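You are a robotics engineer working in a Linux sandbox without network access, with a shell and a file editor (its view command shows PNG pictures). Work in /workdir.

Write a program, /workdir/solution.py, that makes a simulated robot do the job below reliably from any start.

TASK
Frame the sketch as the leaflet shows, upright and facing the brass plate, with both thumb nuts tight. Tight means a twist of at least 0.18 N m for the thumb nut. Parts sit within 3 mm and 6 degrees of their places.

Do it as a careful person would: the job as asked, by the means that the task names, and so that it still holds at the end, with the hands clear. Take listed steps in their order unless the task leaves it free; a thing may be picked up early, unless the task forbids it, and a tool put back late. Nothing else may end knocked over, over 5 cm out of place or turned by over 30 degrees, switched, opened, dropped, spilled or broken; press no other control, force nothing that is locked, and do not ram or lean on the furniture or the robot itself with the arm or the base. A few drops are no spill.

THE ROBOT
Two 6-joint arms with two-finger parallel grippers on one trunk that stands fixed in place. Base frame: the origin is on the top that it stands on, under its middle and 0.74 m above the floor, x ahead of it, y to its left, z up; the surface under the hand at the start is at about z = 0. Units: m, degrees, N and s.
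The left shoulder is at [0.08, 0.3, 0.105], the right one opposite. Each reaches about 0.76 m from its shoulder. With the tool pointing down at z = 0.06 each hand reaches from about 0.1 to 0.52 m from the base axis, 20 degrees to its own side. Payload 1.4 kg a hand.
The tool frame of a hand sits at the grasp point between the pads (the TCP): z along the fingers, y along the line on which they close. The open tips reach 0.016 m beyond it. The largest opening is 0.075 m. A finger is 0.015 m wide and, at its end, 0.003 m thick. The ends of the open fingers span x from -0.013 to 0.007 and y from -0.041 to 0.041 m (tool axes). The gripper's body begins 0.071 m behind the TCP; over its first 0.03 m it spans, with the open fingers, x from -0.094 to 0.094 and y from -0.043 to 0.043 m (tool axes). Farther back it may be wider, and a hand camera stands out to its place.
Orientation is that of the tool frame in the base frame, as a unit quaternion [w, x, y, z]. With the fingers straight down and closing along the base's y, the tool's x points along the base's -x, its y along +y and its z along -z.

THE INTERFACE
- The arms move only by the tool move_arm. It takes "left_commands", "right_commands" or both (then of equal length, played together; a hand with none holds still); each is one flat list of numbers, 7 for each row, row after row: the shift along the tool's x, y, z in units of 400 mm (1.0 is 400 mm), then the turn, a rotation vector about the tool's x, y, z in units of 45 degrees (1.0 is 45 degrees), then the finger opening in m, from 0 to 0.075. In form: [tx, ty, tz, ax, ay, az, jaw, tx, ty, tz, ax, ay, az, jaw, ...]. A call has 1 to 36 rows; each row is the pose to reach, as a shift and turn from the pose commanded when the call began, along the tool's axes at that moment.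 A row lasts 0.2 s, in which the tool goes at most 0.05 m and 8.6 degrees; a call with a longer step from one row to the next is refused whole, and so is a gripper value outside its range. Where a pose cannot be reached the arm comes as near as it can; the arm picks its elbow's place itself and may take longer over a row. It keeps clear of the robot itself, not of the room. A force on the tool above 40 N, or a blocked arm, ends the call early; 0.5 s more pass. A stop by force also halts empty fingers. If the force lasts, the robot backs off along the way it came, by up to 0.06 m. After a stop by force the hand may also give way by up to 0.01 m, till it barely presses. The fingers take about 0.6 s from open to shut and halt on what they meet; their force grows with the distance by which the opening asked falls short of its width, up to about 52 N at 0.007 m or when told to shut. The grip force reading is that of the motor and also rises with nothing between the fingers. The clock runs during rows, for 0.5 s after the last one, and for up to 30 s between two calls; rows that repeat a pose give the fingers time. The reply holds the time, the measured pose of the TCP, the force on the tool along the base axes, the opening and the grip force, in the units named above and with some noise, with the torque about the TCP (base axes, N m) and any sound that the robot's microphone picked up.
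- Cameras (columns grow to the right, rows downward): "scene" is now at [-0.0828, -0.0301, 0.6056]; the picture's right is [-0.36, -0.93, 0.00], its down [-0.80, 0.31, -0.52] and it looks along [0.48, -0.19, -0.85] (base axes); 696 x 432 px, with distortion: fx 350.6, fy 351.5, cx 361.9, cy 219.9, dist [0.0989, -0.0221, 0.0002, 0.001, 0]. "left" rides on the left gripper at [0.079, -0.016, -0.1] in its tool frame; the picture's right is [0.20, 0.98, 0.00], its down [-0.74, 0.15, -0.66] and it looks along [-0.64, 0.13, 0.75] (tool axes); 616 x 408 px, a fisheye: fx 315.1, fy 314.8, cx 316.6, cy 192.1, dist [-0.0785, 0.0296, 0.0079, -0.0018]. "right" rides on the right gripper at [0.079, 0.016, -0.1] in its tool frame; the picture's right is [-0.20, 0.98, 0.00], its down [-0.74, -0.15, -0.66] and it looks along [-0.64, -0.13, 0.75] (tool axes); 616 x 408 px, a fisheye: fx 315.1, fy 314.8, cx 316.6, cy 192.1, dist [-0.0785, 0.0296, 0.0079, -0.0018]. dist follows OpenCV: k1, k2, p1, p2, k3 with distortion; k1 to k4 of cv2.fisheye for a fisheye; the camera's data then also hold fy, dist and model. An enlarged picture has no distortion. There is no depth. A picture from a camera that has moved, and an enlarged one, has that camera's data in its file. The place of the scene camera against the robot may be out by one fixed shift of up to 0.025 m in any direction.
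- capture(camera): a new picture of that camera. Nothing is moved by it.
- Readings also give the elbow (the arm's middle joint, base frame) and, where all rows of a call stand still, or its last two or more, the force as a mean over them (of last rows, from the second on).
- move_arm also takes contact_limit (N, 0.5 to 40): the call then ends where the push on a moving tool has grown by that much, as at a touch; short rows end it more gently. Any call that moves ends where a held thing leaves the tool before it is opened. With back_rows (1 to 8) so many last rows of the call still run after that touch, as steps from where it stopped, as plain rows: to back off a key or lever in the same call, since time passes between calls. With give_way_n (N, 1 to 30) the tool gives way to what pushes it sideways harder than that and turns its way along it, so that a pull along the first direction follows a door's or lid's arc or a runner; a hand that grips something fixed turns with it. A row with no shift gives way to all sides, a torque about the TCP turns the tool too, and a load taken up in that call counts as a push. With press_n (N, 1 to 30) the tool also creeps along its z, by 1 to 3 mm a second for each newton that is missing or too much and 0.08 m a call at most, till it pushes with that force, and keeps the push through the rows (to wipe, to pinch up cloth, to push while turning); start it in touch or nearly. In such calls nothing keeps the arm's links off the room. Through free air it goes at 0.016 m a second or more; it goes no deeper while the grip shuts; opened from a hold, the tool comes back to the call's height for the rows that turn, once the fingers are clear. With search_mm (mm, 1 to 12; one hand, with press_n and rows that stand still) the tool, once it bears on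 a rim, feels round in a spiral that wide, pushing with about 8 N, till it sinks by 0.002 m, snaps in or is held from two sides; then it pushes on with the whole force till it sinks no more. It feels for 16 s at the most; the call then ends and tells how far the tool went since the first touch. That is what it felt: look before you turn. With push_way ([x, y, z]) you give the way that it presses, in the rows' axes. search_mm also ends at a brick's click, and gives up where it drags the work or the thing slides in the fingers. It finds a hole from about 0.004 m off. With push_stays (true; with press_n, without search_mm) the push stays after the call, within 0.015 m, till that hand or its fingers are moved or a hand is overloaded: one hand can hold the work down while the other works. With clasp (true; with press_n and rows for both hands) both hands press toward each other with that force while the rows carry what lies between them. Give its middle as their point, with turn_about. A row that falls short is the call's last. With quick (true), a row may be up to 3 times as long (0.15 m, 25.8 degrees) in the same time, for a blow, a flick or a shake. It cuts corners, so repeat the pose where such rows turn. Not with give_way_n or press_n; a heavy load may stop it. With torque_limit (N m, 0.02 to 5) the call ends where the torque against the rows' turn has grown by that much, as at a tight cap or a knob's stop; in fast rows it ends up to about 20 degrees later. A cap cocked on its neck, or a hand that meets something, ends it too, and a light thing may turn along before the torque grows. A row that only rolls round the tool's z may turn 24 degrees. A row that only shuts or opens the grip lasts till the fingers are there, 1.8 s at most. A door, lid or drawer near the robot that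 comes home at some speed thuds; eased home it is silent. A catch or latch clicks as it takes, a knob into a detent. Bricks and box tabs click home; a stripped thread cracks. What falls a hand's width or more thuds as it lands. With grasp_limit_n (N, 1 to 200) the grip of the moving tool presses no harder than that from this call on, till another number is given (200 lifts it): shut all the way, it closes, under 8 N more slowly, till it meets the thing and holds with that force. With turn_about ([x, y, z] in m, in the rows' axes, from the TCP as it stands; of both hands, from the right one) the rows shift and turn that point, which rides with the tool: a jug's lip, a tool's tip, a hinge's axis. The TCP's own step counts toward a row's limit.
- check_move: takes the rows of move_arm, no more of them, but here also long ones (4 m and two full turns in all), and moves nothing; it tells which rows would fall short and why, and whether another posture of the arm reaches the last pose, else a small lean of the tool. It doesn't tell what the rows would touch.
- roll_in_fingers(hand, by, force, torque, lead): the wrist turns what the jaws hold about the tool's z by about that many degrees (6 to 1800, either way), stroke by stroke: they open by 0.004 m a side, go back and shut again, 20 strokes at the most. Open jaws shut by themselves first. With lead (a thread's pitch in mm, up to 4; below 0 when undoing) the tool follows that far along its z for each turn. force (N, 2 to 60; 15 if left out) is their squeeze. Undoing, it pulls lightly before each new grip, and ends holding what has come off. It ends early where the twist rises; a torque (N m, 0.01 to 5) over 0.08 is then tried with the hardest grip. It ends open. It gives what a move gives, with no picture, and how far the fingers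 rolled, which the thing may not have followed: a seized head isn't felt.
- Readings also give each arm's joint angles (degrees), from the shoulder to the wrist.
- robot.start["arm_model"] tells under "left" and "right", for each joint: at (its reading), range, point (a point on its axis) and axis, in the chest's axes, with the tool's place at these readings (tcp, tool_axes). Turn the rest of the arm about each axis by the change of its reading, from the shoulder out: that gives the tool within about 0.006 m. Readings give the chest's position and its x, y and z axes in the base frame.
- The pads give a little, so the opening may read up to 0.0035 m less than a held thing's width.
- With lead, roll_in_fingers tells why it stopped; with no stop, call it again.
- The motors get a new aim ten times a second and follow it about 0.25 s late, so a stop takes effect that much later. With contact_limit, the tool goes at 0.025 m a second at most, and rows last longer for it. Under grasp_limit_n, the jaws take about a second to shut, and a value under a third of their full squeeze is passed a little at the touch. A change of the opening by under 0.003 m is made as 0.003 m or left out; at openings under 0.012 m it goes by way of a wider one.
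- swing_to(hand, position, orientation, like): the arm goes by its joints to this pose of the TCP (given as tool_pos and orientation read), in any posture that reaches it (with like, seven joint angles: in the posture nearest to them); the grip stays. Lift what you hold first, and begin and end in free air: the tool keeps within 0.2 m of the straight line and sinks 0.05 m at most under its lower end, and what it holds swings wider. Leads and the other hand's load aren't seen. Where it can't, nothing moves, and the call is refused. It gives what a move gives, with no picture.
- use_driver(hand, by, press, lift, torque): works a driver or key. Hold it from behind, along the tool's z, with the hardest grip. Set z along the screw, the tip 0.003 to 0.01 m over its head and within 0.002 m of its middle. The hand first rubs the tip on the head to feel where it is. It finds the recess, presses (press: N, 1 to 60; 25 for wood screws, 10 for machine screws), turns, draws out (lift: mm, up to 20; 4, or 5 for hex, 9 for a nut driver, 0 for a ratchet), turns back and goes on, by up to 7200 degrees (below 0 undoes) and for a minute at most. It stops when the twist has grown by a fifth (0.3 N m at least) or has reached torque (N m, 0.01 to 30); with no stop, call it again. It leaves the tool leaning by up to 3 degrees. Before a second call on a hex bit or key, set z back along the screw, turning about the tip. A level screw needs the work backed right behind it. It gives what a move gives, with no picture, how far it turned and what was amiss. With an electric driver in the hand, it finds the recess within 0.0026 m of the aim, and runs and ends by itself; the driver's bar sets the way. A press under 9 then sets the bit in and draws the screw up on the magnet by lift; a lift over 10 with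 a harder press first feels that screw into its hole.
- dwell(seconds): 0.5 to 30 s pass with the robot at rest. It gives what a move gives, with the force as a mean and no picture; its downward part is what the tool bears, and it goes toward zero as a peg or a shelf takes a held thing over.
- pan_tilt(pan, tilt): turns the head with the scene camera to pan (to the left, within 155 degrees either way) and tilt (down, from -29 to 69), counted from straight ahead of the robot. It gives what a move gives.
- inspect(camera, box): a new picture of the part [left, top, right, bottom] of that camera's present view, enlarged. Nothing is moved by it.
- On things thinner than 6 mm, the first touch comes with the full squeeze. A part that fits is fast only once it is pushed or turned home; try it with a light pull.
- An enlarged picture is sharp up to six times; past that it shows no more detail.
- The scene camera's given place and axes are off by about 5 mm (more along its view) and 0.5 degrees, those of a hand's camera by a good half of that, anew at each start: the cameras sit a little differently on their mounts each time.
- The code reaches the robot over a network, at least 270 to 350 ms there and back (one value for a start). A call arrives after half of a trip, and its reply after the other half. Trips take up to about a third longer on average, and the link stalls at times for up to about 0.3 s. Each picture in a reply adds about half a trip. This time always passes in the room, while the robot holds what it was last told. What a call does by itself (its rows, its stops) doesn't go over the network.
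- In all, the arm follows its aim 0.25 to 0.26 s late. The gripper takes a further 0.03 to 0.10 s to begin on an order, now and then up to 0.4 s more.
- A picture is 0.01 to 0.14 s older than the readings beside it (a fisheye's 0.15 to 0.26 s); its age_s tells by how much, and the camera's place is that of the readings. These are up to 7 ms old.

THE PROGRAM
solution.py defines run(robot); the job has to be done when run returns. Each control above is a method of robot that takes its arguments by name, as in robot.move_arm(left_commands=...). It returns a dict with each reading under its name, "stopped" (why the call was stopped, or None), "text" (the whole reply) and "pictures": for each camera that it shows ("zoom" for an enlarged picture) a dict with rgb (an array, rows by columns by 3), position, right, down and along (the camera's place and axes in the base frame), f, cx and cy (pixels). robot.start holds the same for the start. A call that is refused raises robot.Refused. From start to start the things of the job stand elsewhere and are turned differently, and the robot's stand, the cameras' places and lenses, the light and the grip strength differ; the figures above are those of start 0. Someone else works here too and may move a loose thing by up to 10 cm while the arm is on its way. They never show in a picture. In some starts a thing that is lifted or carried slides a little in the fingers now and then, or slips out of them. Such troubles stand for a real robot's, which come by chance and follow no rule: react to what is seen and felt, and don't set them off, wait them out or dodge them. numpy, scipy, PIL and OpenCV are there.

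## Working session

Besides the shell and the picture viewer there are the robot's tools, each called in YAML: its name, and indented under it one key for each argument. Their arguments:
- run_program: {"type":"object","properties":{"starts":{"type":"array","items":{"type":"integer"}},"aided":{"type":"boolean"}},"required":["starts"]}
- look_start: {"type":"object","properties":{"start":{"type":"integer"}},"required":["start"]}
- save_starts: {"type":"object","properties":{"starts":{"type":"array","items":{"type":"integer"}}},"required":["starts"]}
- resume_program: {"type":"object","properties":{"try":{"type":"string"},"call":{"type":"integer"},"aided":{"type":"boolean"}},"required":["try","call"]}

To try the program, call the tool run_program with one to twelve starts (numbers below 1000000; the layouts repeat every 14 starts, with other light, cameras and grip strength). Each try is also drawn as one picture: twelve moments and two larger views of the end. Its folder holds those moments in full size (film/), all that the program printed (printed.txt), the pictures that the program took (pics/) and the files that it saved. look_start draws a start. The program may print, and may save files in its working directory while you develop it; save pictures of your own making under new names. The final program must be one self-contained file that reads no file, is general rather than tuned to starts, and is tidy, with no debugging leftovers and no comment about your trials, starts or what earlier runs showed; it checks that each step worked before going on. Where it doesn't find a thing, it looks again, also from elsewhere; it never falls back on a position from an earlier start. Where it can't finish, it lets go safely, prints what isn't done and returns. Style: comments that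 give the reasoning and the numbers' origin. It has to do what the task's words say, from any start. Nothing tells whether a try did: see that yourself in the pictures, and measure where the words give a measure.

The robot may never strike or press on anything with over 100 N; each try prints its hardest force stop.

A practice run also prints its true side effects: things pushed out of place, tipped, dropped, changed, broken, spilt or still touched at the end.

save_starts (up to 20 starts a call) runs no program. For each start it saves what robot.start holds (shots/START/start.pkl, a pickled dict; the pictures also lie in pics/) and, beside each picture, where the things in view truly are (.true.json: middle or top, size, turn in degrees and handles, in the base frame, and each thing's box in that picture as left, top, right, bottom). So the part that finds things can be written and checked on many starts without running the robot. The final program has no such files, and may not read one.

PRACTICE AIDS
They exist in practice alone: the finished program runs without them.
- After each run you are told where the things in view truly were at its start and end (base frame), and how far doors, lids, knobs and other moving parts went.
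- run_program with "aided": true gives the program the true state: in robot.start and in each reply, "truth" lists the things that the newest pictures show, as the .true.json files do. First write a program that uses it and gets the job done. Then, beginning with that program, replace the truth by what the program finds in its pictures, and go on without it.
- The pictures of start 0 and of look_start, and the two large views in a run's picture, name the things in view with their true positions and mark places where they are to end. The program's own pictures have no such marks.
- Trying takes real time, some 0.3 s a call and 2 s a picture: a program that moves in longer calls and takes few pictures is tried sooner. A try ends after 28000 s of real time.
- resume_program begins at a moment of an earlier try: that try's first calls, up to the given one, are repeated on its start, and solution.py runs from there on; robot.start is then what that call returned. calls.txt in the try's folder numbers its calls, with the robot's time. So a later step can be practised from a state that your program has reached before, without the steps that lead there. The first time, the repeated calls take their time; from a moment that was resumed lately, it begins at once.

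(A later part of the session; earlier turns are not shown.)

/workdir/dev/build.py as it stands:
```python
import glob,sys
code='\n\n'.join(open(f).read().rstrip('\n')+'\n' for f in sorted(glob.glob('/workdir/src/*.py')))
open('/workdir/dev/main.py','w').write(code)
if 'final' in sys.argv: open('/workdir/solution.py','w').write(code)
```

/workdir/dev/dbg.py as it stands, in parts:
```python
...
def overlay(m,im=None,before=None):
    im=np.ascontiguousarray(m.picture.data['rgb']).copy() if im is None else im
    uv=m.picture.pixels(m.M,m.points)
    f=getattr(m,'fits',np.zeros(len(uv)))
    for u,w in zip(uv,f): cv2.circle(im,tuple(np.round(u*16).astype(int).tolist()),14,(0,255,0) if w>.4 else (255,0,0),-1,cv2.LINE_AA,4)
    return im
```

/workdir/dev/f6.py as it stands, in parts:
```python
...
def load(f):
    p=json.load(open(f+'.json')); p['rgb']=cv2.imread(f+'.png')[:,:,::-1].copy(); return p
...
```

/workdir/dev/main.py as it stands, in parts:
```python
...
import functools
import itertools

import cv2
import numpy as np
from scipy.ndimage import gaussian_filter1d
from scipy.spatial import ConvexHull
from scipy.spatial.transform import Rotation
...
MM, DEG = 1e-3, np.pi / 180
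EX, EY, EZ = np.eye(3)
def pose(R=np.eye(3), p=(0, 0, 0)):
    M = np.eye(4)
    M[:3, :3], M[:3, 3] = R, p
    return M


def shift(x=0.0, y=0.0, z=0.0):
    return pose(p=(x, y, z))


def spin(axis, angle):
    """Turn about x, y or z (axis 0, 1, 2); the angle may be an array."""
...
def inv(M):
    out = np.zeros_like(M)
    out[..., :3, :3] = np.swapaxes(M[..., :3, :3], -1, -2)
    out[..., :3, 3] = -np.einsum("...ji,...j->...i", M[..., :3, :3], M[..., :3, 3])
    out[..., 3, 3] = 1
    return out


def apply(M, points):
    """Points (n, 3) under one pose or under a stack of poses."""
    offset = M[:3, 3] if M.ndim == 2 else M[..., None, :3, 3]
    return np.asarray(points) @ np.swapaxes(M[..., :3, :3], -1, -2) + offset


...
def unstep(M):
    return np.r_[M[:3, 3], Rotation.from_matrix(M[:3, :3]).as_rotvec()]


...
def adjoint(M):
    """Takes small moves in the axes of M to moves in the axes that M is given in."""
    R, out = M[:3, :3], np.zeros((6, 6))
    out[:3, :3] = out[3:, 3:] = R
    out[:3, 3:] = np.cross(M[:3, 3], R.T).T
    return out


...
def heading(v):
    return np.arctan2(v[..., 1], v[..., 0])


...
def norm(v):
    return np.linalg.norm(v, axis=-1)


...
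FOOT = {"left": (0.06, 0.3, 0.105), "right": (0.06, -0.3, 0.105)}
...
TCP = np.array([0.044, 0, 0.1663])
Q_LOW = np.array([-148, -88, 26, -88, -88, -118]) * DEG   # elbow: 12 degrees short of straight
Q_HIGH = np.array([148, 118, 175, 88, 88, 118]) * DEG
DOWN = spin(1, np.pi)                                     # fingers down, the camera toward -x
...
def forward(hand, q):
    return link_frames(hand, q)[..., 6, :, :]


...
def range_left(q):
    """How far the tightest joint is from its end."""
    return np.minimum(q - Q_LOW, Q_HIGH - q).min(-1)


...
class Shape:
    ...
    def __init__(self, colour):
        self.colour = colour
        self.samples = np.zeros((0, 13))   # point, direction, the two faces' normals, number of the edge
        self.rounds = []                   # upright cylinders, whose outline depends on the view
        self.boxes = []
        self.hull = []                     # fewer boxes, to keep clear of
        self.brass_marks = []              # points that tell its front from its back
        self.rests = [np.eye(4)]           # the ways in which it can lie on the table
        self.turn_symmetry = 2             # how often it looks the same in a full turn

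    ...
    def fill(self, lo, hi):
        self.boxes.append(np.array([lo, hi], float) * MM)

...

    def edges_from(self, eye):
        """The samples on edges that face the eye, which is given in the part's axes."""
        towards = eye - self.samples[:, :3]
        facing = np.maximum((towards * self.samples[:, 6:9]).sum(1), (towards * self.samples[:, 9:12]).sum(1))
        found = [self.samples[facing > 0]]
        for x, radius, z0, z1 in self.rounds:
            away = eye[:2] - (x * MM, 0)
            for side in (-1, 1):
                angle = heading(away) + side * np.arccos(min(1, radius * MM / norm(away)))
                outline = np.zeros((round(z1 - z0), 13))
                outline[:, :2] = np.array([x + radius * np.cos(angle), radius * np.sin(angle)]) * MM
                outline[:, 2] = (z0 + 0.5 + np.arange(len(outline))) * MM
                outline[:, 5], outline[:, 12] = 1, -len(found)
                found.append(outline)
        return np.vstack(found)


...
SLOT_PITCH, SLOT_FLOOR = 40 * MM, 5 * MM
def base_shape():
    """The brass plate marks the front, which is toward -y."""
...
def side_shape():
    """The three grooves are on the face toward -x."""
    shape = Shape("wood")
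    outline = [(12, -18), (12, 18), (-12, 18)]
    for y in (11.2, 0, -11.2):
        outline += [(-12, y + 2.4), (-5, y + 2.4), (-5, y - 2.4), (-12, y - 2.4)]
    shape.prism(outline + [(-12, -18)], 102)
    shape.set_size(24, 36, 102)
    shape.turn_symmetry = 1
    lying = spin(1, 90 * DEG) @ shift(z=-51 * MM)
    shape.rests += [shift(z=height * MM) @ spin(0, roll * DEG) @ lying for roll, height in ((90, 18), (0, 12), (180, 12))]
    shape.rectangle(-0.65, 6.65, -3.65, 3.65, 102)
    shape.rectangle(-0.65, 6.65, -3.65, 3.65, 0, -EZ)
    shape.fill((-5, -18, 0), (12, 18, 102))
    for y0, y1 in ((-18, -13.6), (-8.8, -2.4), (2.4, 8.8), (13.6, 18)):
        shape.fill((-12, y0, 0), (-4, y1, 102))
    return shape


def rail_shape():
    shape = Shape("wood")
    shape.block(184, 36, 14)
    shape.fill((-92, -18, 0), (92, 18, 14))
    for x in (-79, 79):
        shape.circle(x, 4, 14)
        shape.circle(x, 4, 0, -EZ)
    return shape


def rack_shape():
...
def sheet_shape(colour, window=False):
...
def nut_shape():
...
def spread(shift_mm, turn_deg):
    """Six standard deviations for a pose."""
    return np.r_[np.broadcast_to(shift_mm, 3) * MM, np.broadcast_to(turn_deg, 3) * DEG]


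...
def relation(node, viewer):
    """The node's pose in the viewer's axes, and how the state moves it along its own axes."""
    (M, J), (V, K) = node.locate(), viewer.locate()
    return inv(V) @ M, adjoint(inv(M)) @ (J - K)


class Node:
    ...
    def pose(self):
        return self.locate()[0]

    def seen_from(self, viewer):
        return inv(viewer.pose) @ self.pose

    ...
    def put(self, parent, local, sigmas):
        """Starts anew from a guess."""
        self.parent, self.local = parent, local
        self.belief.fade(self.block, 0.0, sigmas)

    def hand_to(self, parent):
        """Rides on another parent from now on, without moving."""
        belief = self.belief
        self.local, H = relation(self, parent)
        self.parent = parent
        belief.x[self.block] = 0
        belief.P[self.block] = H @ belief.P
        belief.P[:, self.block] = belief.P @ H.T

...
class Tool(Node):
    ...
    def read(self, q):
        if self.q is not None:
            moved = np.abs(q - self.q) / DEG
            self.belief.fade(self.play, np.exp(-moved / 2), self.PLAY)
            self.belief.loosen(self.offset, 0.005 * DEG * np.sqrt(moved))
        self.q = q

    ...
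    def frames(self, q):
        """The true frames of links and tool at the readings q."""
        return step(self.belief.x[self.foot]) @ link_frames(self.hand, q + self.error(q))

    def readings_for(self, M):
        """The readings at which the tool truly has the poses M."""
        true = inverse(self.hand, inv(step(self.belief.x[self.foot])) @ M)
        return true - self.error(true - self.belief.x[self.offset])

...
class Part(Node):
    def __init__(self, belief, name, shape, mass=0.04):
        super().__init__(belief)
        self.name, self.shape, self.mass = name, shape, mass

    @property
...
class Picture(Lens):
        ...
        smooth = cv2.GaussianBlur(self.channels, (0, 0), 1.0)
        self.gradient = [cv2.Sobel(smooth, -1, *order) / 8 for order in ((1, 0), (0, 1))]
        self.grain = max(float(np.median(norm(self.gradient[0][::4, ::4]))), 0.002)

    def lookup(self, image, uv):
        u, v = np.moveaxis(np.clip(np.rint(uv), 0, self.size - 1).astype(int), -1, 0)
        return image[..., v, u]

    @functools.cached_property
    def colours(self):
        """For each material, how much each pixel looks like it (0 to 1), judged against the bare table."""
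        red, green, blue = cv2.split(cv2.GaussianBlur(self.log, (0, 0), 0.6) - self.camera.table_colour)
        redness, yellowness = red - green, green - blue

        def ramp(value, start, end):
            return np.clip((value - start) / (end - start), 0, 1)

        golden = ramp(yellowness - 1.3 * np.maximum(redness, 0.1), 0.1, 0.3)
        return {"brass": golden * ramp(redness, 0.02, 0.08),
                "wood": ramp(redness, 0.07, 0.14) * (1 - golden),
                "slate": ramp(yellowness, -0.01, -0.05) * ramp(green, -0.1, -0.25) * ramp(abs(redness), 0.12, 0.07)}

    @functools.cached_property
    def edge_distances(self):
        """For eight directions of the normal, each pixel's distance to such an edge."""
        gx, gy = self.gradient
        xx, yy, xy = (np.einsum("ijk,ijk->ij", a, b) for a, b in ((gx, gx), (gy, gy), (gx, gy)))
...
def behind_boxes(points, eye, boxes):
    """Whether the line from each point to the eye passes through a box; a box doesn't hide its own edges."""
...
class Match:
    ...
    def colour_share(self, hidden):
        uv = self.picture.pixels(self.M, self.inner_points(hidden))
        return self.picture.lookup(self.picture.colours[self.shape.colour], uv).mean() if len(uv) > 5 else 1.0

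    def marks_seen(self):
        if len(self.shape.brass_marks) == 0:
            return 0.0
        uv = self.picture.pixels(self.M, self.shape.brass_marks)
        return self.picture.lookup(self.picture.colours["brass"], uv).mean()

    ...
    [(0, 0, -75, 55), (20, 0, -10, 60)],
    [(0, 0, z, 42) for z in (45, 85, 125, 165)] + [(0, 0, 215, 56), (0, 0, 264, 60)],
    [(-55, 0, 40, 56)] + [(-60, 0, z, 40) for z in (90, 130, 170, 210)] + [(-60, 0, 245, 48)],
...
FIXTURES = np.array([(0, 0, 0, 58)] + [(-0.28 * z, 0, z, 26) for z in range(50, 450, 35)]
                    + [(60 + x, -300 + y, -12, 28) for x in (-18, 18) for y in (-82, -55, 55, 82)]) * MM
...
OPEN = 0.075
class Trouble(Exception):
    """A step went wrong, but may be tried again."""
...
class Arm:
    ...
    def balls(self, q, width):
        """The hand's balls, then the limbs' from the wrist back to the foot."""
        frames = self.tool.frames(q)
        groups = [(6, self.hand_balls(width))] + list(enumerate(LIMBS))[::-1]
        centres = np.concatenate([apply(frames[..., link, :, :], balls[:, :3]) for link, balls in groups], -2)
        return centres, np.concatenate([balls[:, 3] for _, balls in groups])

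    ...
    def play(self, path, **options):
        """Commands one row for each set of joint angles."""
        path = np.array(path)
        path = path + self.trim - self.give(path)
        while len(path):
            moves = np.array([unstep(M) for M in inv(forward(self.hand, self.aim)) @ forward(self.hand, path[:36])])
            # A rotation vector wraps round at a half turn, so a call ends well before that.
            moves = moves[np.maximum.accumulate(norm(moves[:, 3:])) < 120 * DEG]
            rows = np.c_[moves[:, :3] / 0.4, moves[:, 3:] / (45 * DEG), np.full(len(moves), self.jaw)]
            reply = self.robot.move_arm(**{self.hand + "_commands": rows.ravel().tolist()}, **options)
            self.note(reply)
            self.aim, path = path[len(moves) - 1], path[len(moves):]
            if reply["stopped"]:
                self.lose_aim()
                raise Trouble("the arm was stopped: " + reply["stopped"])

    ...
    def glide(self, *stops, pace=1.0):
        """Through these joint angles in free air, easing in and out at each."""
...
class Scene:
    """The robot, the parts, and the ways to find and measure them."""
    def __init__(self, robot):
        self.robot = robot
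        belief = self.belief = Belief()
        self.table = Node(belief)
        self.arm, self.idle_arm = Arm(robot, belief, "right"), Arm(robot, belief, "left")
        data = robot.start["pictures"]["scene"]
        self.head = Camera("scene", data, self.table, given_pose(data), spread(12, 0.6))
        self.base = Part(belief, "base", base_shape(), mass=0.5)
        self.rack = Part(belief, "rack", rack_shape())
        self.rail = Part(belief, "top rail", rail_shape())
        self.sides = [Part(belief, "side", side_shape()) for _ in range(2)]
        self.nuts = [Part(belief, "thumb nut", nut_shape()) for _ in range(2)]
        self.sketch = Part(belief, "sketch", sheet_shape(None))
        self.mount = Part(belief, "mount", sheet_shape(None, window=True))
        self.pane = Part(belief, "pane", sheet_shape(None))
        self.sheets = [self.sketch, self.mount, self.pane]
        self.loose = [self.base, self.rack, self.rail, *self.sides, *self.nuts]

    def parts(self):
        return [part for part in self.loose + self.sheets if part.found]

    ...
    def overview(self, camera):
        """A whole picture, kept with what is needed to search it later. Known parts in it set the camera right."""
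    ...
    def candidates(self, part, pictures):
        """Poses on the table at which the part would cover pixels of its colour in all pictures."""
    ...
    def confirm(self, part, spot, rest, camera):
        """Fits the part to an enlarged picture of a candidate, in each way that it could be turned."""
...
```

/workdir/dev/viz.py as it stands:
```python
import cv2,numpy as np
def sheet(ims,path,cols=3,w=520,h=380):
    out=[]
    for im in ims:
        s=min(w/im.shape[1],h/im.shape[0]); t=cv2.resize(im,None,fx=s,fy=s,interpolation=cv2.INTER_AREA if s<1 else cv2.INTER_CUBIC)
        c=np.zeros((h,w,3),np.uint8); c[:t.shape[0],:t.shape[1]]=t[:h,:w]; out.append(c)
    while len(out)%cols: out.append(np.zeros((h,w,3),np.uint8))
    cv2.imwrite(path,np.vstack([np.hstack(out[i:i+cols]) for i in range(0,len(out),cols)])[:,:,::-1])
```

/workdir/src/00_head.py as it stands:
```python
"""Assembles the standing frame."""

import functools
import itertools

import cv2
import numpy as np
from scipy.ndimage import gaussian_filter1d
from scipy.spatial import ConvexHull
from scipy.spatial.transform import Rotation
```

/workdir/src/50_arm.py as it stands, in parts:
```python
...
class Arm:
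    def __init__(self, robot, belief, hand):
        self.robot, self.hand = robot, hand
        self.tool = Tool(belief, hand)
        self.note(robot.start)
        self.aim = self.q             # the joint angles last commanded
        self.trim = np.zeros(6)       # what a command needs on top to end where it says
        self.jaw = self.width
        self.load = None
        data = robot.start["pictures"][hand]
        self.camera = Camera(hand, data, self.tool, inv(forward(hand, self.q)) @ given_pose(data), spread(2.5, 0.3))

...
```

```bash
cd /workdir; cat > src/70_plans.py <<'EOF'
# ---------------------------------------------------------------- where the arm can go

class Room:
    """What the arm has to keep clear of. places maps parts to their poses, real or imagined."""

    def __init__(self, scene, places):
        self.scene, self.arm, self.places = scene, scene.arm, places
        self.boxes = [(inv(M), (lo + hi) / 2, (hi - lo) / 2) for part, M in places.items() for lo, hi in part.shape.hull]
        idle = np.c_[scene.idle_arm.balls(scene.idle_arm.q, OPEN)]
        self.balls = np.vstack([idle[idle[:, 3] > 12 * MM] + (0, 0, 0, 10 * MM), FIXTURES])

    @classmethod
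    def now(cls, scene, without=()):
        return cls(scene, {part: part.pose for part in scene.parts() if part not in (scene.arm.load, *without)})

    def changed(self, places, without=()):
        return Room(self.scene, {part: M for part, M in {**self.places, **places}.items() if part not in without})

    def gaps(self, centres, radii):
        """The distance from each ball to the nearest thing, the table aside."""
        x, y, z = np.moveaxis(centres, -1, 0)
        # The leaflet leans back just beyond the farthest part; other work lies to the left of the parts.
        far, left = self.scene.bounds
        gap = np.minimum(np.maximum(far + 0.35 * z - x, z - 0.28), np.maximum(left - y, z - 0.11))
        gap = np.minimum(gap, np.maximum(norm(centres[..., :2] - FOOT[self.arm.hand][:2]) - 0.058, z - 0.16))
        flat = centres.reshape(-1, 3)
        gap = np.minimum(gap.ravel(), (cdist(flat, self.balls[:, :3]) - self.balls[:, 3]).min(1))
        low = flat[:, 2] < 0.25
        flat, nearest = flat[low], gap[low]
        for M, middle, half in self.boxes:
            nearest = np.minimum(nearest, norm(np.maximum(abs(apply(M, flat) - middle) - half, 0)))
        gap[low] = nearest
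        return gap.reshape(x.shape) - radii

    def clearance(self, q, width, load=None, held=None, table=0.0):
        """The least gap at each posture. held is the load's pose in the tool; table is added to gaps above it."""
        centres, radii = self.arm.balls(q, width)
        centres, radii = centres[..., :-5, :], radii[:-5]   # the last five make up the shoulder
        if load is not None:
            skin = apply(self.arm.tool.frames(q)[..., 6, :, :] @ held, load.shape.skin)
            centres, radii = np.concatenate([centres, skin], -2), np.r_[radii, np.full(skin.shape[-2], 1 * MM)]
        return np.minimum(self.gaps(centres, radii), centres[..., 2] - radii + table).min(-1)

    def route(self, start, goal, width, load=None, held=None):
        """Joint angles to stop at on a clear way to the goal, or None. A heavy load stays low and level."""
        rng, heavy = np.random.default_rng(0), load is not None and load.mass > 0.2
        ends = self.clearance(np.array([start, goal]), width, load, held)

        def via(fraction, wildness):
            q = start + fraction * (goal - start)
            change = rng.normal(size=6) * wildness * np.array([25, 20, 20, 0, 0 if heavy else 15, 40]) * DEG
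            change[1:3] -= rng.uniform(0, 1, 2) * np.array([8, 3] if heavy else [30, 12]) * DEG
            change[3] = -change[1] - change[2]
            return np.clip(q + change, Q_LOW + 3 * DEG, Q_HIGH - 3 * DEG)

        def cost(way):
            stops = np.array([start, *way])
            height = forward(self.arm.hand, stops)[:, 2, 3].max()
            return norm(np.diff(stops, axis=0) * (1, 1.5, 1.5, 0.5, 0.5, 0.4)).sum() + 25 * heavy * height

        def clear(way, margin):
            stops = [start, *way]
            path = np.vstack([np.linspace(a, b, int(abs(b - a).max() / (2.5 * DEG)) + 2) for a, b in zip(stops, way)])
            run = np.r_[0, np.cumsum(norm(np.diff(forward(self.arm.hand, path)[:, :3, 3], axis=0)))]
            # Near its ends the way may be as tight as they are.
            need = np.minimum(margin, np.minimum(ends[0] + 0.2 * run, ends[1] + 0.2 * (run[-1] - run)) - 2 * MM)
            return all((self.clearance(path[part], width, load, held) > need[part]).all()
                       for part in (slice(2, None, 5), slice(None)))

        if clear([goal], 0.02):
            return [goal]
        for margin, wildness in ((0.02, 0.25), (0.02, 1.0), (0.012, 0.6)):
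            ways = [[via(rng.uniform(), wildness), goal] for _ in range(60)]
            ways += [[via(rng.uniform(-0.1, 0.3), wildness / 2), via(rng.uniform(0.7, 1.1), wildness / 2), goal]
                     for _ in range(140)]
            for way in sorted(ways, key=cost):
                if clear(way, margin):
                    return way
        return None


# ---------------------------------------------------------------- grips

class Grip:
    """The tool's pose on a part. With turn 0 the fingers close along the part's y and lean toward its +x."""

    def __init__(self, x, z, turn, lean, width, opening, cost, back=0):
        self.pose = shift(x * MM, 0, z * MM) @ spin(2, turn * DEG) @ spin(1, -lean * DEG) @ DOWN @ shift(z=-back * MM)
        self.width, self.opening, self.cost = width * MM, opening * MM, cost


# The wrist can't point the fingers straight down above about 0.18 m, so tall lifts need a leaning grip.
SIDE_GRIPS = [Grip(0, 82, turn, lean, 24 if turn % 180 else 36, 58 if turn % 180 else 66,
                   abs(abs(lean) - 28) / 15 + 0.5 * (turn % 180 > 0) + back / 8, back)
              for turn in (0, 90, 180, 270) for lean in range(-56, 64, 7) for back in (0, 8)]
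# Sheets are taken near the top edge, so that the fingers needn't go far in between them.
SHEET_GRIPS = [Grip(-way * x, 96, 90 - way * 90, lean, 2.9, 30, abs(lean - 28) / 15 + x / 40)
               for way in (1, -1) for x in (0, 20, 40) for lean in range(14, 64, 7)]
# On low parts the fingertips, 16 mm beyond the TCP, stay 3 mm above the table.
RAIL_GRIPS = [Grip(x, 3 + 16 * np.cos(lean * DEG) + 6 * abs(np.sin(lean * DEG)), turn, lean, 36, 62,
                   abs(lean - 10) / 20 + abs(x) / 25)
              for turn in (0, 180) for x in (-40, -20, 0, 20, 40) for lean in range(-20, 41, 10)]
NUT_GRIPS = [Grip(0, 19, turn, lean, 26, 52, abs(lean) / 10) for turn in range(0, 360, 15) for lean in (0, 8, 16)]
# The base is too wide for the jaws. Pinched along its length, a rod bears its weight without swinging.
BASE_GRIPS = [Grip(x, 100, turn, lean, 5.4, 40, abs(lean) / 10)
              for x in (-79, 79) for turn in (90, 270) for lean in (-15, 0, 15)]


@dataclass
class Carry:
    grip: Grip
    twin: np.ndarray   # which of the part's look-alike poses the grip refers to
    goal: int
    cost: float


def plan_carry(room, part, start, goals, rise):
    """The best grip for taking the part from start to one of the goals, coming down on it from rise above."""
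    tool = room.arm.tool
    options = list(itertools.product(part.grips, part.shape.twins, range(len(goals))))
    grips = np.array([grip.pose for grip, _, _ in options])
    picks = start @ np.array([twin for _, twin, _ in options]) @ grips
    places = np.array(goals)[[goal for _, _, goal in options]] @ grips
    q = tool.readings_for(np.stack([picks, shift(z=part.lift) @ picks, places, shift(z=rise) @ places], 1))
    spare = range_left(q).min(1) / DEG
    # A wrist turned far sideways nears its singular posture, and needs room.
    costs = np.array([grip.cost for grip, _, _ in options]) + np.maximum(9 - spare, 0) / 2 + (abs(q[..., 4]).max(1)) ** 2
    room, best = room.changed({}, without=[part]), None
    for i in sorted(np.nonzero(spare > 2.5)[0], key=costs.__getitem__):
        if best is not None and costs[i] > best.cost:
            break
        grip, twin, goal = options[i]
        gap = min(room.clearance(q[i, :2], grip.opening, table=6 * MM).min(),
                  room.clearance(q[i, 2:], grip.width + 10 * MM, table=6 * MM).min())
        cost = costs[i] + max(12 - gap / MM, 0) / 3
        if gap > 4 * MM and (best is None or cost < best.cost):
            best = Carry(grip, twin, goal, cost)
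    return best
EOF
cat > src/80_handling.py <<'EOF'
# ---------------------------------------------------------------- finding and handling the parts

class Unfinished(Exception):
    """The job can't go on."""


class Handler(Scene):
    # The hand's camera looks straight down from 0.37 m, with the hand well above everything.
    LOOKOUT = np.array([0, -20, 100, 86, -20, 100]) * DEG

    def go(self, goal):
        """To these readings by a clear way."""
        arm = self.arm
        held = arm.load and arm.load.seen_from(arm.tool)
        way = Room.now(self).route(arm.q, goal, arm.jaw if arm.load is None else arm.width, arm.load, held)
        if way is None:
            raise Trouble("no clear way for the arm")
        arm.glide(*way, pace=1.0 if arm.load is None else 0.7)

    def survey(self, parts, turns=(-90, -55, -20, 15, 50)):
        """Looks the table over with both cameras and finds those of the parts that aren't known."""
        arm, pictures = self.arm, []
        for turn in sorted(turns, reverse=bool(arm.q[0] > 0)):
            goal = self.LOOKOUT + turn * DEG * np.eye(6)[0]
            if pictures:
                arm.glide(goal)
            else:
                self.go(goal)
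            if len(pictures) == 0 or turn in (min(turns), max(turns)):
                pictures.append(self.overview(self.head))
                self.find([part for part in parts if part in (self.base, self.rack)], pictures, tries=1, by_hand=False)
            pictures.append(self.overview(arm.camera))
        self.find(parts, pictures)

    def find(self, parts, pictures, tries=3, by_hand=True):
        for part in parts:
            if part.found:
                continue
            for spot, rest in self.candidates(part, pictures)[:tries]:
                if (self.confirm(part, spot, rest, self.head) or
                        by_hand and self.view_from_above(part, spot @ rest) and self.confirm(part, spot, rest, self.arm.camera)):
                    break
            if part is self.rack and part.found:
                self.find_sheets()

    def find_sheets(self):
        """The rack's front is the long side toward the robot."""
        rack = self.rack
        if rack.pose[:2, 1] @ rack.pose[:2, 3] < 0:
            rack.relabel(spin(2, np.pi))
        for sheet, slot in zip(self.sheets, (1, 0, -1)):
            sheet.put(rack, shift(0, slot * SLOT_PITCH, SLOT_FLOOR) @ spin(0, -3 * DEG), spread((1, 0.7, 0.2), (2.5, 0.1, 0.4)))

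    def view_from_above(self, part, M):
        """Brings the hand's camera to where it sees a part at the pose M."""
        arm = self.arm
        middle = apply(M, [part.shape.size * EZ / 2])[0]
        # This point of the tool's axes is in the clear part of the picture, 0.25 m from the camera.
        sight = shift(0, 0, -0.14)
        views = np.array([pose(p=middle) @ spin(2, turn) @ spin(1, lean) @ spin(0, sway) @ DOWN @ sight
                          for turn in np.arange(0, 360, 15) * DEG for lean in np.array([-30, -15, 0, 15]) * DEG
                          for sway in np.array([-25, 0, 25]) * DEG])
        q = arm.tool.readings_for(views)
        eyes = (views @ arm.camera.local)[:, :3, 3]
        costs = abs(norm((eyes - middle)[:, :2]) - 0.11) * 20 + norm(q - arm.q) / 3
        room = Room.now(self).changed({part: M})
        for i in sorted(np.nonzero(range_left(q) > 3 * DEG)[0], key=costs.__getitem__):
            blocked = any(behind_boxes(apply(inv(N), [middle]), apply(inv(N), eyes[i]), other.shape.hull)[0]
                          for other, N in room.places.items() if other is not part)
            if not blocked and room.clearance(q[i], arm.jaw) > 0.03:
                self.go(q[i])
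                return True
        return False
EOF
python - <<'EOF'
s=open('src/00_head.py').read()
s=s.replace("import itertools\n","import itertools\nfrom dataclasses import dataclass\n").replace("from scipy.spatial import ConvexHull","from scipy.spatial.distance import cdist")
open('src/00_head.py','w').write(s)
s=open('src/20_shapes.py').read()
s=s.replace('''        self.turn_symmetry = 2 ''','''        self.twins = [np.eye(4)]           # the turns that leave it as good as it was
        self.turn_symmetry = 2 ''',1)
s=s.replace('''    def edges_from(self, eye):''','''    @functools.cached_property
    def skin(self):
        """Points on the hull, at most 15 mm apart."""
        points = []
        for lo, hi in self.hull:
            steps = [np.linspace(a, b, int((b - a) / (15 * MM)) + 2) for a, b in zip(lo, hi)]
            grid = np.array(list(itertools.product(*steps)))
            points.append(grid[((grid == lo) | (grid == hi)).any(1)])
        return np.vstack(points)

    def edges_from(self, eye):''',1)
s=s.replace('''    lying = spin''','''    shape.twins.append(shift(z=102 * MM) @ spin(0, np.pi))
    lying = spin''')
s=s.replace('''    shape.fill((-92, -18, 0), (92, 18, 14))
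''','''    shape.fill((-92, -18, 0), (92, 18, 14))
    shape.twins.append(spin(2, np.pi))
''')
open('src/20_shapes.py','w').write(s)
s=open('src/30_belief.py').read()
s=s.replace('''    def __init__(self, belief, name, shape, mass=0.04):
        super().__init__(belief)
        self.name, self.shape, self.mass = name, shape, mass
''','''    """lift is how far it is drawn straight up after the grip, and the hand's last stretch down to it."""

    def __init__(self, belief, name, shape, grips=(), lift=0.04, mass=0.04):
        super().__init__(belief)
        self.name, self.shape, self.grips, self.lift, self.mass = name, shape, grips, lift, mass
''')
s=s.replace('''    def hand_to(self, parent):
        """Rides on another parent from now on, without moving."""
        belief = self.belief
        self.local, H = relation(self, parent)
        self.parent = parent
''','''    def hand_to(self, parent, twin=np.eye(4)):
        """Rides on that parent from now on, without moving. A twin gives a symmetric part other axes."""
        belief = self.belief
        M, H = relation(self, parent)
        self.parent, self.local, H = parent, M @ twin, adjoint(inv(twin)) @ H
''')
open('src/30_belief.py','w').write(s)
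s=open('src/80_handling.py').read()
s=s.replace("rack.relabel(spin(2, np.pi))","rack.hand_to(self.table, twin=spin(2, np.pi))")
open('src/80_handling.py','w').write(s)
s=open('src/60_scene.py').read()
a=s.index('        self.base = Part'); b=s.index('        self.sheets = [')
s=s[:a]+'''        self.base = Part(belief, "base", base_shape(), BASE_GRIPS, lift=0.05, mass=0.5)
        self.rack = Part(belief, "rack", rack_shape())
        self.rail = Part(belief, "top rail", rail_shape(), RAIL_GRIPS)
        self.sides = [Part(belief, "side", side_shape(), SIDE_GRIPS, lift=0.05) for _ in range(2)]
        self.nuts = [Part(belief, "thumb nut", nut_shape(), NUT_GRIPS) for _ in range(2)]
        self.sketch = Part(belief, "sketch", sheet_shape(None), SHEET_GRIPS)
        self.mount = Part(belief, "mount", sheet_shape(None, window=True), SHEET_GRIPS)
        self.pane = Part(belief, "pane", sheet_shape(None), SHEET_GRIPS)
'''+s[b:]
s=s.replace('''*self.sides, *self.nuts]
''','''*self.sides, *self.nuts]
        self.bounds = np.array([0.5, 0.2])   # the x and y up to which the table holds nothing but the parts
''')
open('src/60_scene.py','w').write(s)
EOF
cat > dev/harness.py <<'EOF'
"""dev wrapper: logs to log.txt, saves overlays, checkpoints"""
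import sys,pickle,time,os,traceback
sys.path.insert(0,'/workdir/dev')
import main; from main import *; from dbg import overlay
np.set_printoptions(suppress=True,linewidth=200,precision=2)
class St: calls=0; t0=time.time(); pics=0; truth={}; f=None; n=0; sim=0
def log(*a):
    if St.f is None: St.f=open('log.txt','a')
    print('[%d %.0fs]'%(St.calls,time.time()-St.t0),*a,file=St.f,flush=True)
main.log=log
class Rob:
    def __init__(s,r): s.r=r; s.start=r.start; s.Refused=r.Refused
    def __getattr__(s,n):
        if n.startswith('__') or n=='r': raise AttributeError(n)
        def f(**k):
            o=getattr(s.r,n)(**k); St.calls+=1
            if o.get('truth'): St.truth=o['truth']
            if n not in('capture','inspect'):
                t=o['text']
                if o.get('stopped') or n not in('move_arm',) or 'sound' in t or 'hear' in t: log(n,'|',o.get('stopped'),'|',' ; '.join(l for l in t.split('\n') if not l.startswith(('left_','right_','chest','head','time')))[:400])
            return o
        return f
    def __reduce__(s): return (int,())
def fmt(M):
    d=unstep(M); return '%s %s'%(np.round(d[:3]/MM,1),np.round(d[3:]/DEG,1))
def save(m,tag):
    os.makedirs('ov',exist_ok=True); St.n+=1
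    cv2.imwrite('ov/%04d_%02d_%s.jpg'%(St.calls,St.n%100,tag.replace(' ','')),overlay(m)[:,:,::-1],[1,88])
_bm=main.best_match; _me=Scene.measure; _cf=Scene.confirm
def bm(p,sh,M,S,h):
    m=_bm(p,sh,M,S,h); St.m=m; St.M=M; St.h=h
    if m is not None: St.all.append(m)
    return m
St.all=[]; main.best_match=bm
def me(s,pic,part):
    St.all=[]; r=_me(s,pic,part); m=St.m
    if m is None: log('   see',pic.camera.name,part.name,'-')
    else: log('   see',pic.camera.name,part.name,r,'n%d q%.2f s%.0f c%.2f'%(len(m.points),m.quality,m.surprise,m.colour_share(St.h)),fmt(inv(St.M)@m.M)); save(m,pic.camera.name+'_'+part.name)
    return r
def cf(s,part,spot,rest,cam):
    St.all=[]; r=_cf(s,part,spot,rest,cam); A=sorted(St.all,key=lambda m:-m.quality-m.marks_seen())
    log('  confirm',cam.name,part.name,r,fmt(spot),'rest',np.round(rest[2,:3]),' '.join('q%.2f/s%.0f/c%.2f'%(m.quality,m.surprise,m.colour_share(St.h)) for m in A[:4]))
    if A: save(A[0],'cf_'+cam.name+'_'+part.name)
    return r
Scene.measure=me; Scene.confirm=cf
def checkpoint(job,name):
    with open('ck_%d_%s.pkl'%(St.calls,name),'wb') as f: pickle.dump((St.calls,job),f)
    log('CHECKPOINT',name)
def restore(path,robot):
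    St.calls,job=pickle.load(open(path,'rb')); r=Rob(robot)
    job.robot=job.arm.robot=job.idle_arm.robot=r
    return job
def report(job):
    for p in job.loose+job.sheets:
        if p.found: M=p.pose; log('   at',p.name,np.round(apply(M,[p.shape.size*EZ/2])[0]/MM,1),'yaw %.1f'%(heading(M[:3,0])/DEG),'up',np.round(M[2,:3],2))
        else: log('   MISSING',p.name)
    t=job.arm.tool; x=job.belief.x; log('   cal',x[t.offset]/DEG,x[t.sag]/DEG,x[t.foot]/spread(1,1),x[job.arm.camera.block]/spread(1,1),x[job.head.block]/spread(1,1))
EOF
cat > solution.py <<'EOF'
import sys; sys.path.insert(0,'/workdir/dev')
from harness import *
def run(robot):
    j=Handler(Rob(robot)); arm=j.arm
    j.overview(j.head)
    arm.glide(arm.q-np.array([0,30,0,0,0,0])*DEG)
    j.survey(j.loose)
    report(j); checkpoint(j,'survey')
EOF
python dev/build.py; python -c "
import sys; sys.path.insert(0,'dev'); import harness"
```

```text
(no output)
```

run_program:
  starts: [0]
  aided: true

```text
start 0: the program crashed; ended at 1 s after 2 calls; force stops 0; side effects: none; picture: runs/010_start0/film.png
truly, at the start (base frame, m): frame base middle [0.248, -0.14, 0.073], turned -89.0 degrees; frame side middle [0.163, -0.452, 0.051], turned -73.0 degrees; frame side middle [0.151, -0.144, 0.018], turned 126.0 degrees; ball and cone sketch middle [0.419, -0.072, 0.053], turned -84.0 degrees; window mount middle [0.379, -0.076, 0.053], turned -84.0 degrees; acrylic pane middle [0.34, -0.08, 0.053], turned -84.0 degrees; top rail middle [0.186, 0.103, 0.007], turned -9.0 degrees; thumb nut middle [0.113, -0.113, 0.009], turned -145.0 degrees; thumb nut middle [0.361, -0.305, 0.009], turned 15.0 degrees; manikin chest middle [0.351, 0.31, 0.05], turned -90.0 degrees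; manikin forearm middle [0.281, 0.277, 0.052], turned -90.0 degrees; manikin forearm middle [0.281, 0.347, 0.052], turned -90.0 degrees; manikin thigh middle [0.351, 0.425, 0.05], turned -90.0 degrees; peg board middle [0.283, 0.35, 0.021], turned -90.0 degrees; manikin shin middle [0.288, 0.425, 0.05], turned -90.0 degrees; manikin upper arm middle [0.213, 0.313, 0.033], turned -90.0 degrees
truly, at the end (base frame, m): frame base middle [0.248, -0.14, 0.073], turned -89.0 degrees; frame side middle [0.163, -0.452, 0.051], turned -73.0 degrees; frame side middle [0.151, -0.144, 0.018], turned 126.0 degrees; ball and cone sketch middle [0.419, -0.072, 0.053], turned -84.0 degrees; window mount middle [0.379, -0.076, 0.053], turned -84.0 degrees; acrylic pane middle [0.34, -0.08, 0.053], turned -84.0 degrees; top rail middle [0.186, 0.103, 0.007], turned -9.0 degrees; thumb nut middle [0.113, -0.113, 0.009], turned -145.0 degrees; thumb nut middle [0.361, -0.305, 0.009], turned 15.0 degrees; manikin chest middle [0.351, 0.31, 0.05], turned -90.0 degrees; manikin forearm middle [0.281, 0.277, 0.052], turned -90.0 degrees; manikin forearm middle [0.281, 0.347, 0.052], turned -90.0 degrees; manikin thigh middle [0.351, 0.425, 0.05], turned -90.0 degrees; peg board middle [0.283, 0.35, 0.021], turned -90.0 degrees; manikin shin middle [0.288, 0.425, 0.05], turned -90.0 degrees; manikin upper arm middle [0.213, 0.313, 0.033], turned -90.0 degrees
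Traceback (most recent call last):
  File "solution.py", line 6, in run
    arm.glide(arm.q-np.array([0,30,0,0,0,0])*DEG)
    ~~~~~~~~~^^^^^^^^^^^^^^^^^^^^^^^^^^^^^^^^^^^^
  File "/workdir/dev/main.py", line 885, in glide
    self.play(path[1:] + path[-1:])
    ~~~~~~~~~^^^^^^^^^^^^^^^^^^^^^^
  File "/workdir/dev/main.py", line 858, in play
    reply = self.robot.move_arm(**{self.hand + "_commands": rows.ravel().tolist()}, **options)
  File "/workdir/dev/harness.py", line 16, in f
    o=getattr(s.r,n)(**k); St.calls+=1
Refused: 0.0751 is not a number from 0 to 0.075
```

```bash
cd /workdir; cat $(ls -d runs/* | tail -1)/log.txt
```

```text
cat: runs/010_start0/log.txt: No such file or directory
```

```bash
cd /workdir; sed -i 's/        self.jaw = self.width$/        self.jaw = min(self.width, OPEN)/' src/50_arm.py; python dev/build.py; cat > dev/l <<'EOF'
#!/bin/bash
# show log of the newest run (or given)
d=${1:-$(ls -d /workdir/runs/* | tail -1)}; cat $d/log.txt
EOF
chmod +x dev/l
```

```text
(no output)
```

run_program:
  starts: [0]
  aided: true

```text
start 0: the program crashed; ended at 3 s after 2 calls; force stops 0; side effects: none; picture: runs/011_start0/film.png
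truly, at the start (base frame, m): frame base middle [0.248, -0.14, 0.073], turned -89.0 degrees; frame side middle [0.163, -0.452, 0.051], turned -73.0 degrees; frame side middle [0.151, -0.144, 0.018], turned 126.0 degrees; ball and cone sketch middle [0.419, -0.072, 0.053], turned -84.0 degrees; window mount middle [0.379, -0.076, 0.053], turned -84.0 degrees; acrylic pane middle [0.34, -0.08, 0.053], turned -84.0 degrees; top rail middle [0.186, 0.103, 0.007], turned -9.0 degrees; thumb nut middle [0.113, -0.113, 0.009], turned -145.0 degrees; thumb nut middle [0.361, -0.305, 0.009], turned 15.0 degrees; manikin chest middle [0.351, 0.31, 0.05], turned -90.0 degrees; manikin forearm middle [0.281, 0.277, 0.052], turned -90.0 degrees; manikin forearm middle [0.281, 0.347, 0.052], turned -90.0 degrees; manikin thigh middle [0.351, 0.425, 0.05], turned -90.0 degrees; peg board middle [0.283, 0.35, 0.021], turned -90.0 degrees; manikin shin middle [0.288, 0.425, 0.05], turned -90.0 degrees; manikin upper arm middle [0.213, 0.313, 0.033], turned -90.0 degrees
truly, at the end (base frame, m): frame base middle [0.248, -0.14, 0.073], turned -89.0 degrees; frame side middle [0.151, -0.144, 0.018], turned 126.0 degrees; ball and cone sketch middle [0.419, -0.072, 0.053], turned -84.0 degrees; window mount middle [0.379, -0.076, 0.053], turned -84.0 degrees; acrylic pane middle [0.34, -0.08, 0.053], turned -84.0 degrees; top rail middle [0.186, 0.103, 0.007], turned -9.0 degrees; thumb nut middle [0.113, -0.113, 0.009], turned -145.0 degrees; thumb nut middle [0.361, -0.305, 0.009], turned 15.0 degrees; manikin chest middle [0.351, 0.31, 0.05], turned -90.0 degrees; manikin forearm middle [0.281, 0.277, 0.052], turned -90.0 degrees; manikin forearm middle [0.281, 0.347, 0.052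], turned -90.0 degrees; manikin thigh middle [0.351, 0.425, 0.05], turned -90.0 degrees; peg board middle [0.283, 0.35, 0.021], turned -90.0 degrees; manikin shin middle [0.288, 0.425, 0.05], turned -90.0 degrees; manikin upper arm middle [0.213, 0.313, 0.033], turned -90.0 degrees; manikin leaflet middle [0.569, 0.54, 0.133], turned -90.0 degrees
Traceback (most recent call last):
  File "solution.py", line 7, in run
    j.survey(j.loose)
    ~~~~~~~~^^^^^^^^^
  File "/workdir/dev/main.py", line 1284, in survey
    self.go(goal)
    ~~~~~~~^^^^^^
  File "/workdir/dev/main.py", line 1273, in go
    raise Trouble("no clear way for the arm")
main.Trouble: no clear way for the arm
```

```bash
cd /workdir; dev/l
```

```text
cat: /workdir/runs/011_start0/log.txt: No such file or directory
```

```bash
cd /workdir; wc -l src/*.py dev/main.py; python - <<'EOF'
s=open('src/50_arm.py').read()
s=s.replace("[(0, 0, z, 42) for z in (45, 85, 125, 165)] + [(0, 0, 215, 56), (0, 0, 264, 60)],","[(0, 0, 264, 60), (0, 0, 215, 56)] + [(0, 0, z, 42) for z in (165, 125, 85, 45)],")
open('src/50_arm.py','w').write(s)
EOF
python dev/build.py; cat > dev/t6.py <<'EOF'
import sys,pickle,time; sys.path.insert(0,'dev')
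from main import *
np.set_printoptions(suppress=True,linewidth=200,precision=3)
class R:
    def capture(s,camera): return s.start
for i in (0,11):
    r=R(); r.start=pickle.load(open(f'shots/{i}/start.pkl','rb')); j=Handler(r); room=Room.now(j); q=j.arm.q-np.array([0,30,0,0,0,0])*DEG
    for t in (-90,50):
        g=j.LOOKOUT+t*DEG*np.eye(6)[0]; t0=time.time(); print(room.clearance(np.array([q,g]),.075),room.route(q,g,.075),time.time()-t0)
EOF
python dev/t6.py
```

```text
    11 src/00_head.py
   151 src/10_geometry.py
   180 src/20_shapes.py
   150 src/30_belief.py
   255 src/40_pictures.py
   159 src/50_arm.py
   196 src/60_scene.py
   138 src/70_plans.py
    73 src/80_handling.py
  1329 dev/main.py
  2642 total
[0.068 0.058] [array([-1.571, -0.349,  1.745,  1.501, -0.349,  1.745])] 0.006674289703369141
[0.068 0.058] [array([ 0.873, -0.349,  1.745,  1.501, -0.349,  1.745])] 0.006104707717895508
[0.066 0.058] [array([-1.571, -0.349,  1.745,  1.501, -0.349,  1.745])] 0.008844137191772461
[0.066 0.058] [array([ 0.873, -0.349,  1.745,  1.501, -0.349,  1.745])] 0.008339881896972656
```

run_program:
  starts: [0]
  aided: true

```text
start 0: the program ran to its end; ended at 59 s after 32 calls; force stops 0; side effects: none; picture: runs/012_start0/film.png
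truly, at the start (base frame, m): frame base middle [0.248, -0.14, 0.073], turned -89.0 degrees; frame side middle [0.163, -0.452, 0.051], turned -73.0 degrees; frame side middle [0.151, -0.144, 0.018], turned 126.0 degrees; ball and cone sketch middle [0.419, -0.072, 0.053], turned -84.0 degrees; window mount middle [0.379, -0.076, 0.053], turned -84.0 degrees; acrylic pane middle [0.34, -0.08, 0.053], turned -84.0 degrees; top rail middle [0.186, 0.103, 0.007], turned -9.0 degrees; thumb nut middle [0.113, -0.113, 0.009], turned -145.0 degrees; thumb nut middle [0.361, -0.305, 0.009], turned 15.0 degrees; manikin chest middle [0.351, 0.31, 0.05], turned -90.0 degrees; manikin forearm middle [0.281, 0.277, 0.052], turned -90.0 degrees; manikin forearm middle [0.281, 0.347, 0.052], turned -90.0 degrees; manikin thigh middle [0.351, 0.425, 0.05], turned -90.0 degrees; peg board middle [0.283, 0.35, 0.021], turned -90.0 degrees; manikin shin middle [0.288, 0.425, 0.05], turned -90.0 degrees; manikin upper arm middle [0.213, 0.313, 0.033], turned -90.0 degrees
truly, at the end (base frame, m): frame base middle [0.248, -0.14, 0.073], turned -89.0 degrees; frame side middle [0.163, -0.452, 0.051], turned -73.0 degrees; frame side middle [0.151, -0.144, 0.018], turned 126.0 degrees; ball and cone sketch middle [0.419, -0.072, 0.053], turned -84.0 degrees; window mount middle [0.379, -0.076, 0.053], turned -84.0 degrees; acrylic pane middle [0.34, -0.08, 0.053], turned -84.0 degrees; top rail middle [0.186, 0.103, 0.007], turned -9.0 degrees; thumb nut middle [0.113, -0.113, 0.009], turned -145.0 degrees; thumb nut middle [0.361, -0.305, 0.009], turned 15.0 degrees; manikin chest middle [0.351, 0.31, 0.05], turned -90.0 degrees; manikin forearm middle [0.281, 0.277, 0.052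], turned -90.0 degrees; manikin forearm middle [0.281, 0.347, 0.052], turned -90.0 degrees; manikin thigh middle [0.351, 0.425, 0.05], turned -90.0 degrees; peg board middle [0.283, 0.35, 0.021], turned -90.0 degrees; manikin shin middle [0.288, 0.425, 0.05], turned -90.0 degrees; manikin upper arm middle [0.213, 0.313, 0.033], turned -90.0 degrees
```

```bash
cd /workdir; dev/l
```

```text
[5 4s]   confirm scene base True [ 244. -140.    0.] [ 0.  0. 96.] rest [0. 0. 1.] q0.71/s3/c0.92 q0.66/s3/c0.90
[6 5s]    see right base True n417 q0.83 s3 c0.87 [21.7 20.7 -1.1] [ 0.7 -3.3  0.5]
[8 6s]    see right base True n379 q0.73 s7 c0.92 [-1.5 -5.9 -0.9] [-0.6 -0.2 -0.4]
[10 7s]    see right base False n454 q0.77 s11 c0.14 [-0.8 -0.7 -3.1] [-0.4 -0.4 -0. ]
[12 9s]    see right base True n326 q0.78 s8 c0.49 [-0.3 -0.5 -3.9] [-0.6 -0.4  0. ]
[14 10s]    see scene base True n304 q0.84 s1 c0.93 [ 0.  -0.1  0.1] [ 0.  -0.  -0.1]
[15 11s]   confirm scene rack False [372. -76.   0.] [ 0.  0. 96.] rest [0. 0. 1.] q0.79/s2/c0.26
[16 12s]    see right base True n298 q0.70 s1 c0.92 [ 0.7  0.1 -0.7] [-0.1 -0.1 -0. ]
[17 13s]   confirm scene rack False [372. -76.   0.] [ 0.  0. 96.] rest [0. 0. 1.] q0.79/s2/c0.26
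[20 16s]   confirm right rack False [372. -76.   0.] [ 0.  0. 96.] rest [0. 0. 1.] q0.69/s2/c0.32
[21 16s]   confirm scene rack False [168. 128.   0.] [0. 0. 0.] rest [0. 0. 1.] q0.23/s4/c0.43
[23 18s]   confirm right rack False [168. 128.   0.] [0. 0. 0.] rest [0. 0. 1.] q0.31/s8/c0.55
[24 19s]   confirm scene rack False [ 200. -156.    0.] [  0.   0. 156.] rest [0. 0. 1.] q0.17/s0/c0.43
[26 21s]   confirm right rack False [ 200. -156.    0.] [  0.   0. 156.] rest [0. 0. 1.] q0.19/s25/c1.00
[27 22s]   confirm scene top rail True [184. 104.   0.] [  0.   0. 174.] rest [0. 0. 1.] q0.92/s2/c1.00
[28 23s]   confirm scene side True [ 152. -144.    0.] [ 0.  0. 36.] rest [-0.  1.  0.] q0.83/s2/c0.99 q0.55/s2/c1.00
[29 27s]   confirm scene side True [ 168. -452.    0.] [ 0.  0. 90.] rest [0. 0. 1.] q0.78/s3/c0.99 q0.77/s12/c0.98 q0.74/s6/c0.98 q0.72/s10/c0.98
[29 27s]   confirm scene thumb nut None [ 364. -300.    0.] [ 0.  0. 45.] rest [0. 0. 1.] 
[31 29s]   confirm right thumb nut True [ 364. -300.    0.] [ 0.  0. 45.] rest [0. 0. 1.] q0.80/s1/c1.00
[32 30s]   confirm scene thumb nut True [ 116. -112.    0.] [ 0.  0. 45.] rest [0. 0. 1.] q0.80/s0/c1.00
[32 30s]    at base [ 250.  -136.1    8.9] yaw -88.4 up [-0. -0.  1.]
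[32 30s]    MISSING rack
[32 30s]    at top rail [183.3 105.4   7. ] yaw 172.4 up [0. 0. 1.]
[32 30s]    at side [ 151.7 -142.4   18. ] yaw 126.5 up [-0.  1. -0.]
[32 30s]    at side [ 165.1 -458.7   51. ] yaw 28.2 up [0. 0. 1.]
[32 30s]    at thumb nut [ 365.5 -299.1    9. ] yaw 41.1 up [0. 0. 1.]
[32 30s]    at thumb nut [ 113.7 -111.3    9. ] yaw 45.6 up [ 0. -0.  1.]
[32 30s]    MISSING sketch
[32 30s]    MISSING mount
[32 30s]    MISSING pane
[32 30s]    cal [ 0.6   0.39 -0.34 -2.85 -2.91  1.88] [ 0.   -0.   -0.01 -0.06 -0.02  0.  ] [-8.63 -5.78 -1.96 -0.16 -0.48 -0.  ] [-0.96 -1.4  -0.56  0.01 -0.12 -0.05] [ -3.26 -11.48 -14.64  -0.04  -0.14  -0.02]
[32 30s] CHECKPOINT survey
```

```bash
cd /workdir; cat > dev/v <<'EOF'
#!/usr/bin/env python
# montage of overlay files matching patterns in a run: v RUN cols size pat...
import sys,glob,cv2; sys.path.insert(0,'/workdir/dev')
from viz import sheet
r=sorted(glob.glob('/workdir/runs/'+sys.argv[1]+'*'))[-1]; cols=int(sys.argv[2]); w=int(sys.argv[3]); ims=[]
for p in sys.argv[4:]:
    for f in sorted(glob.glob(r+'/ov/'+p+'*') or glob.glob(r+'/'+p+'*.png')or glob.glob(r+'/'+p+'*.jpg')):
        im=cv2.imread(f)[:,:,::-1].copy(); cv2.putText(im,f.split('/')[-1][:-4],(4,18),0,.6,(255,255,0),2); ims.append(im)
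sheet(ims[-cols*4:],'/tmp/a.png',cols,w,int(w*.8)); print(len(ims))
EOF
chmod +x dev/v; dev/v 012 3 520 0010 0015 0028 0029 0031 0032
```

```text
6
```

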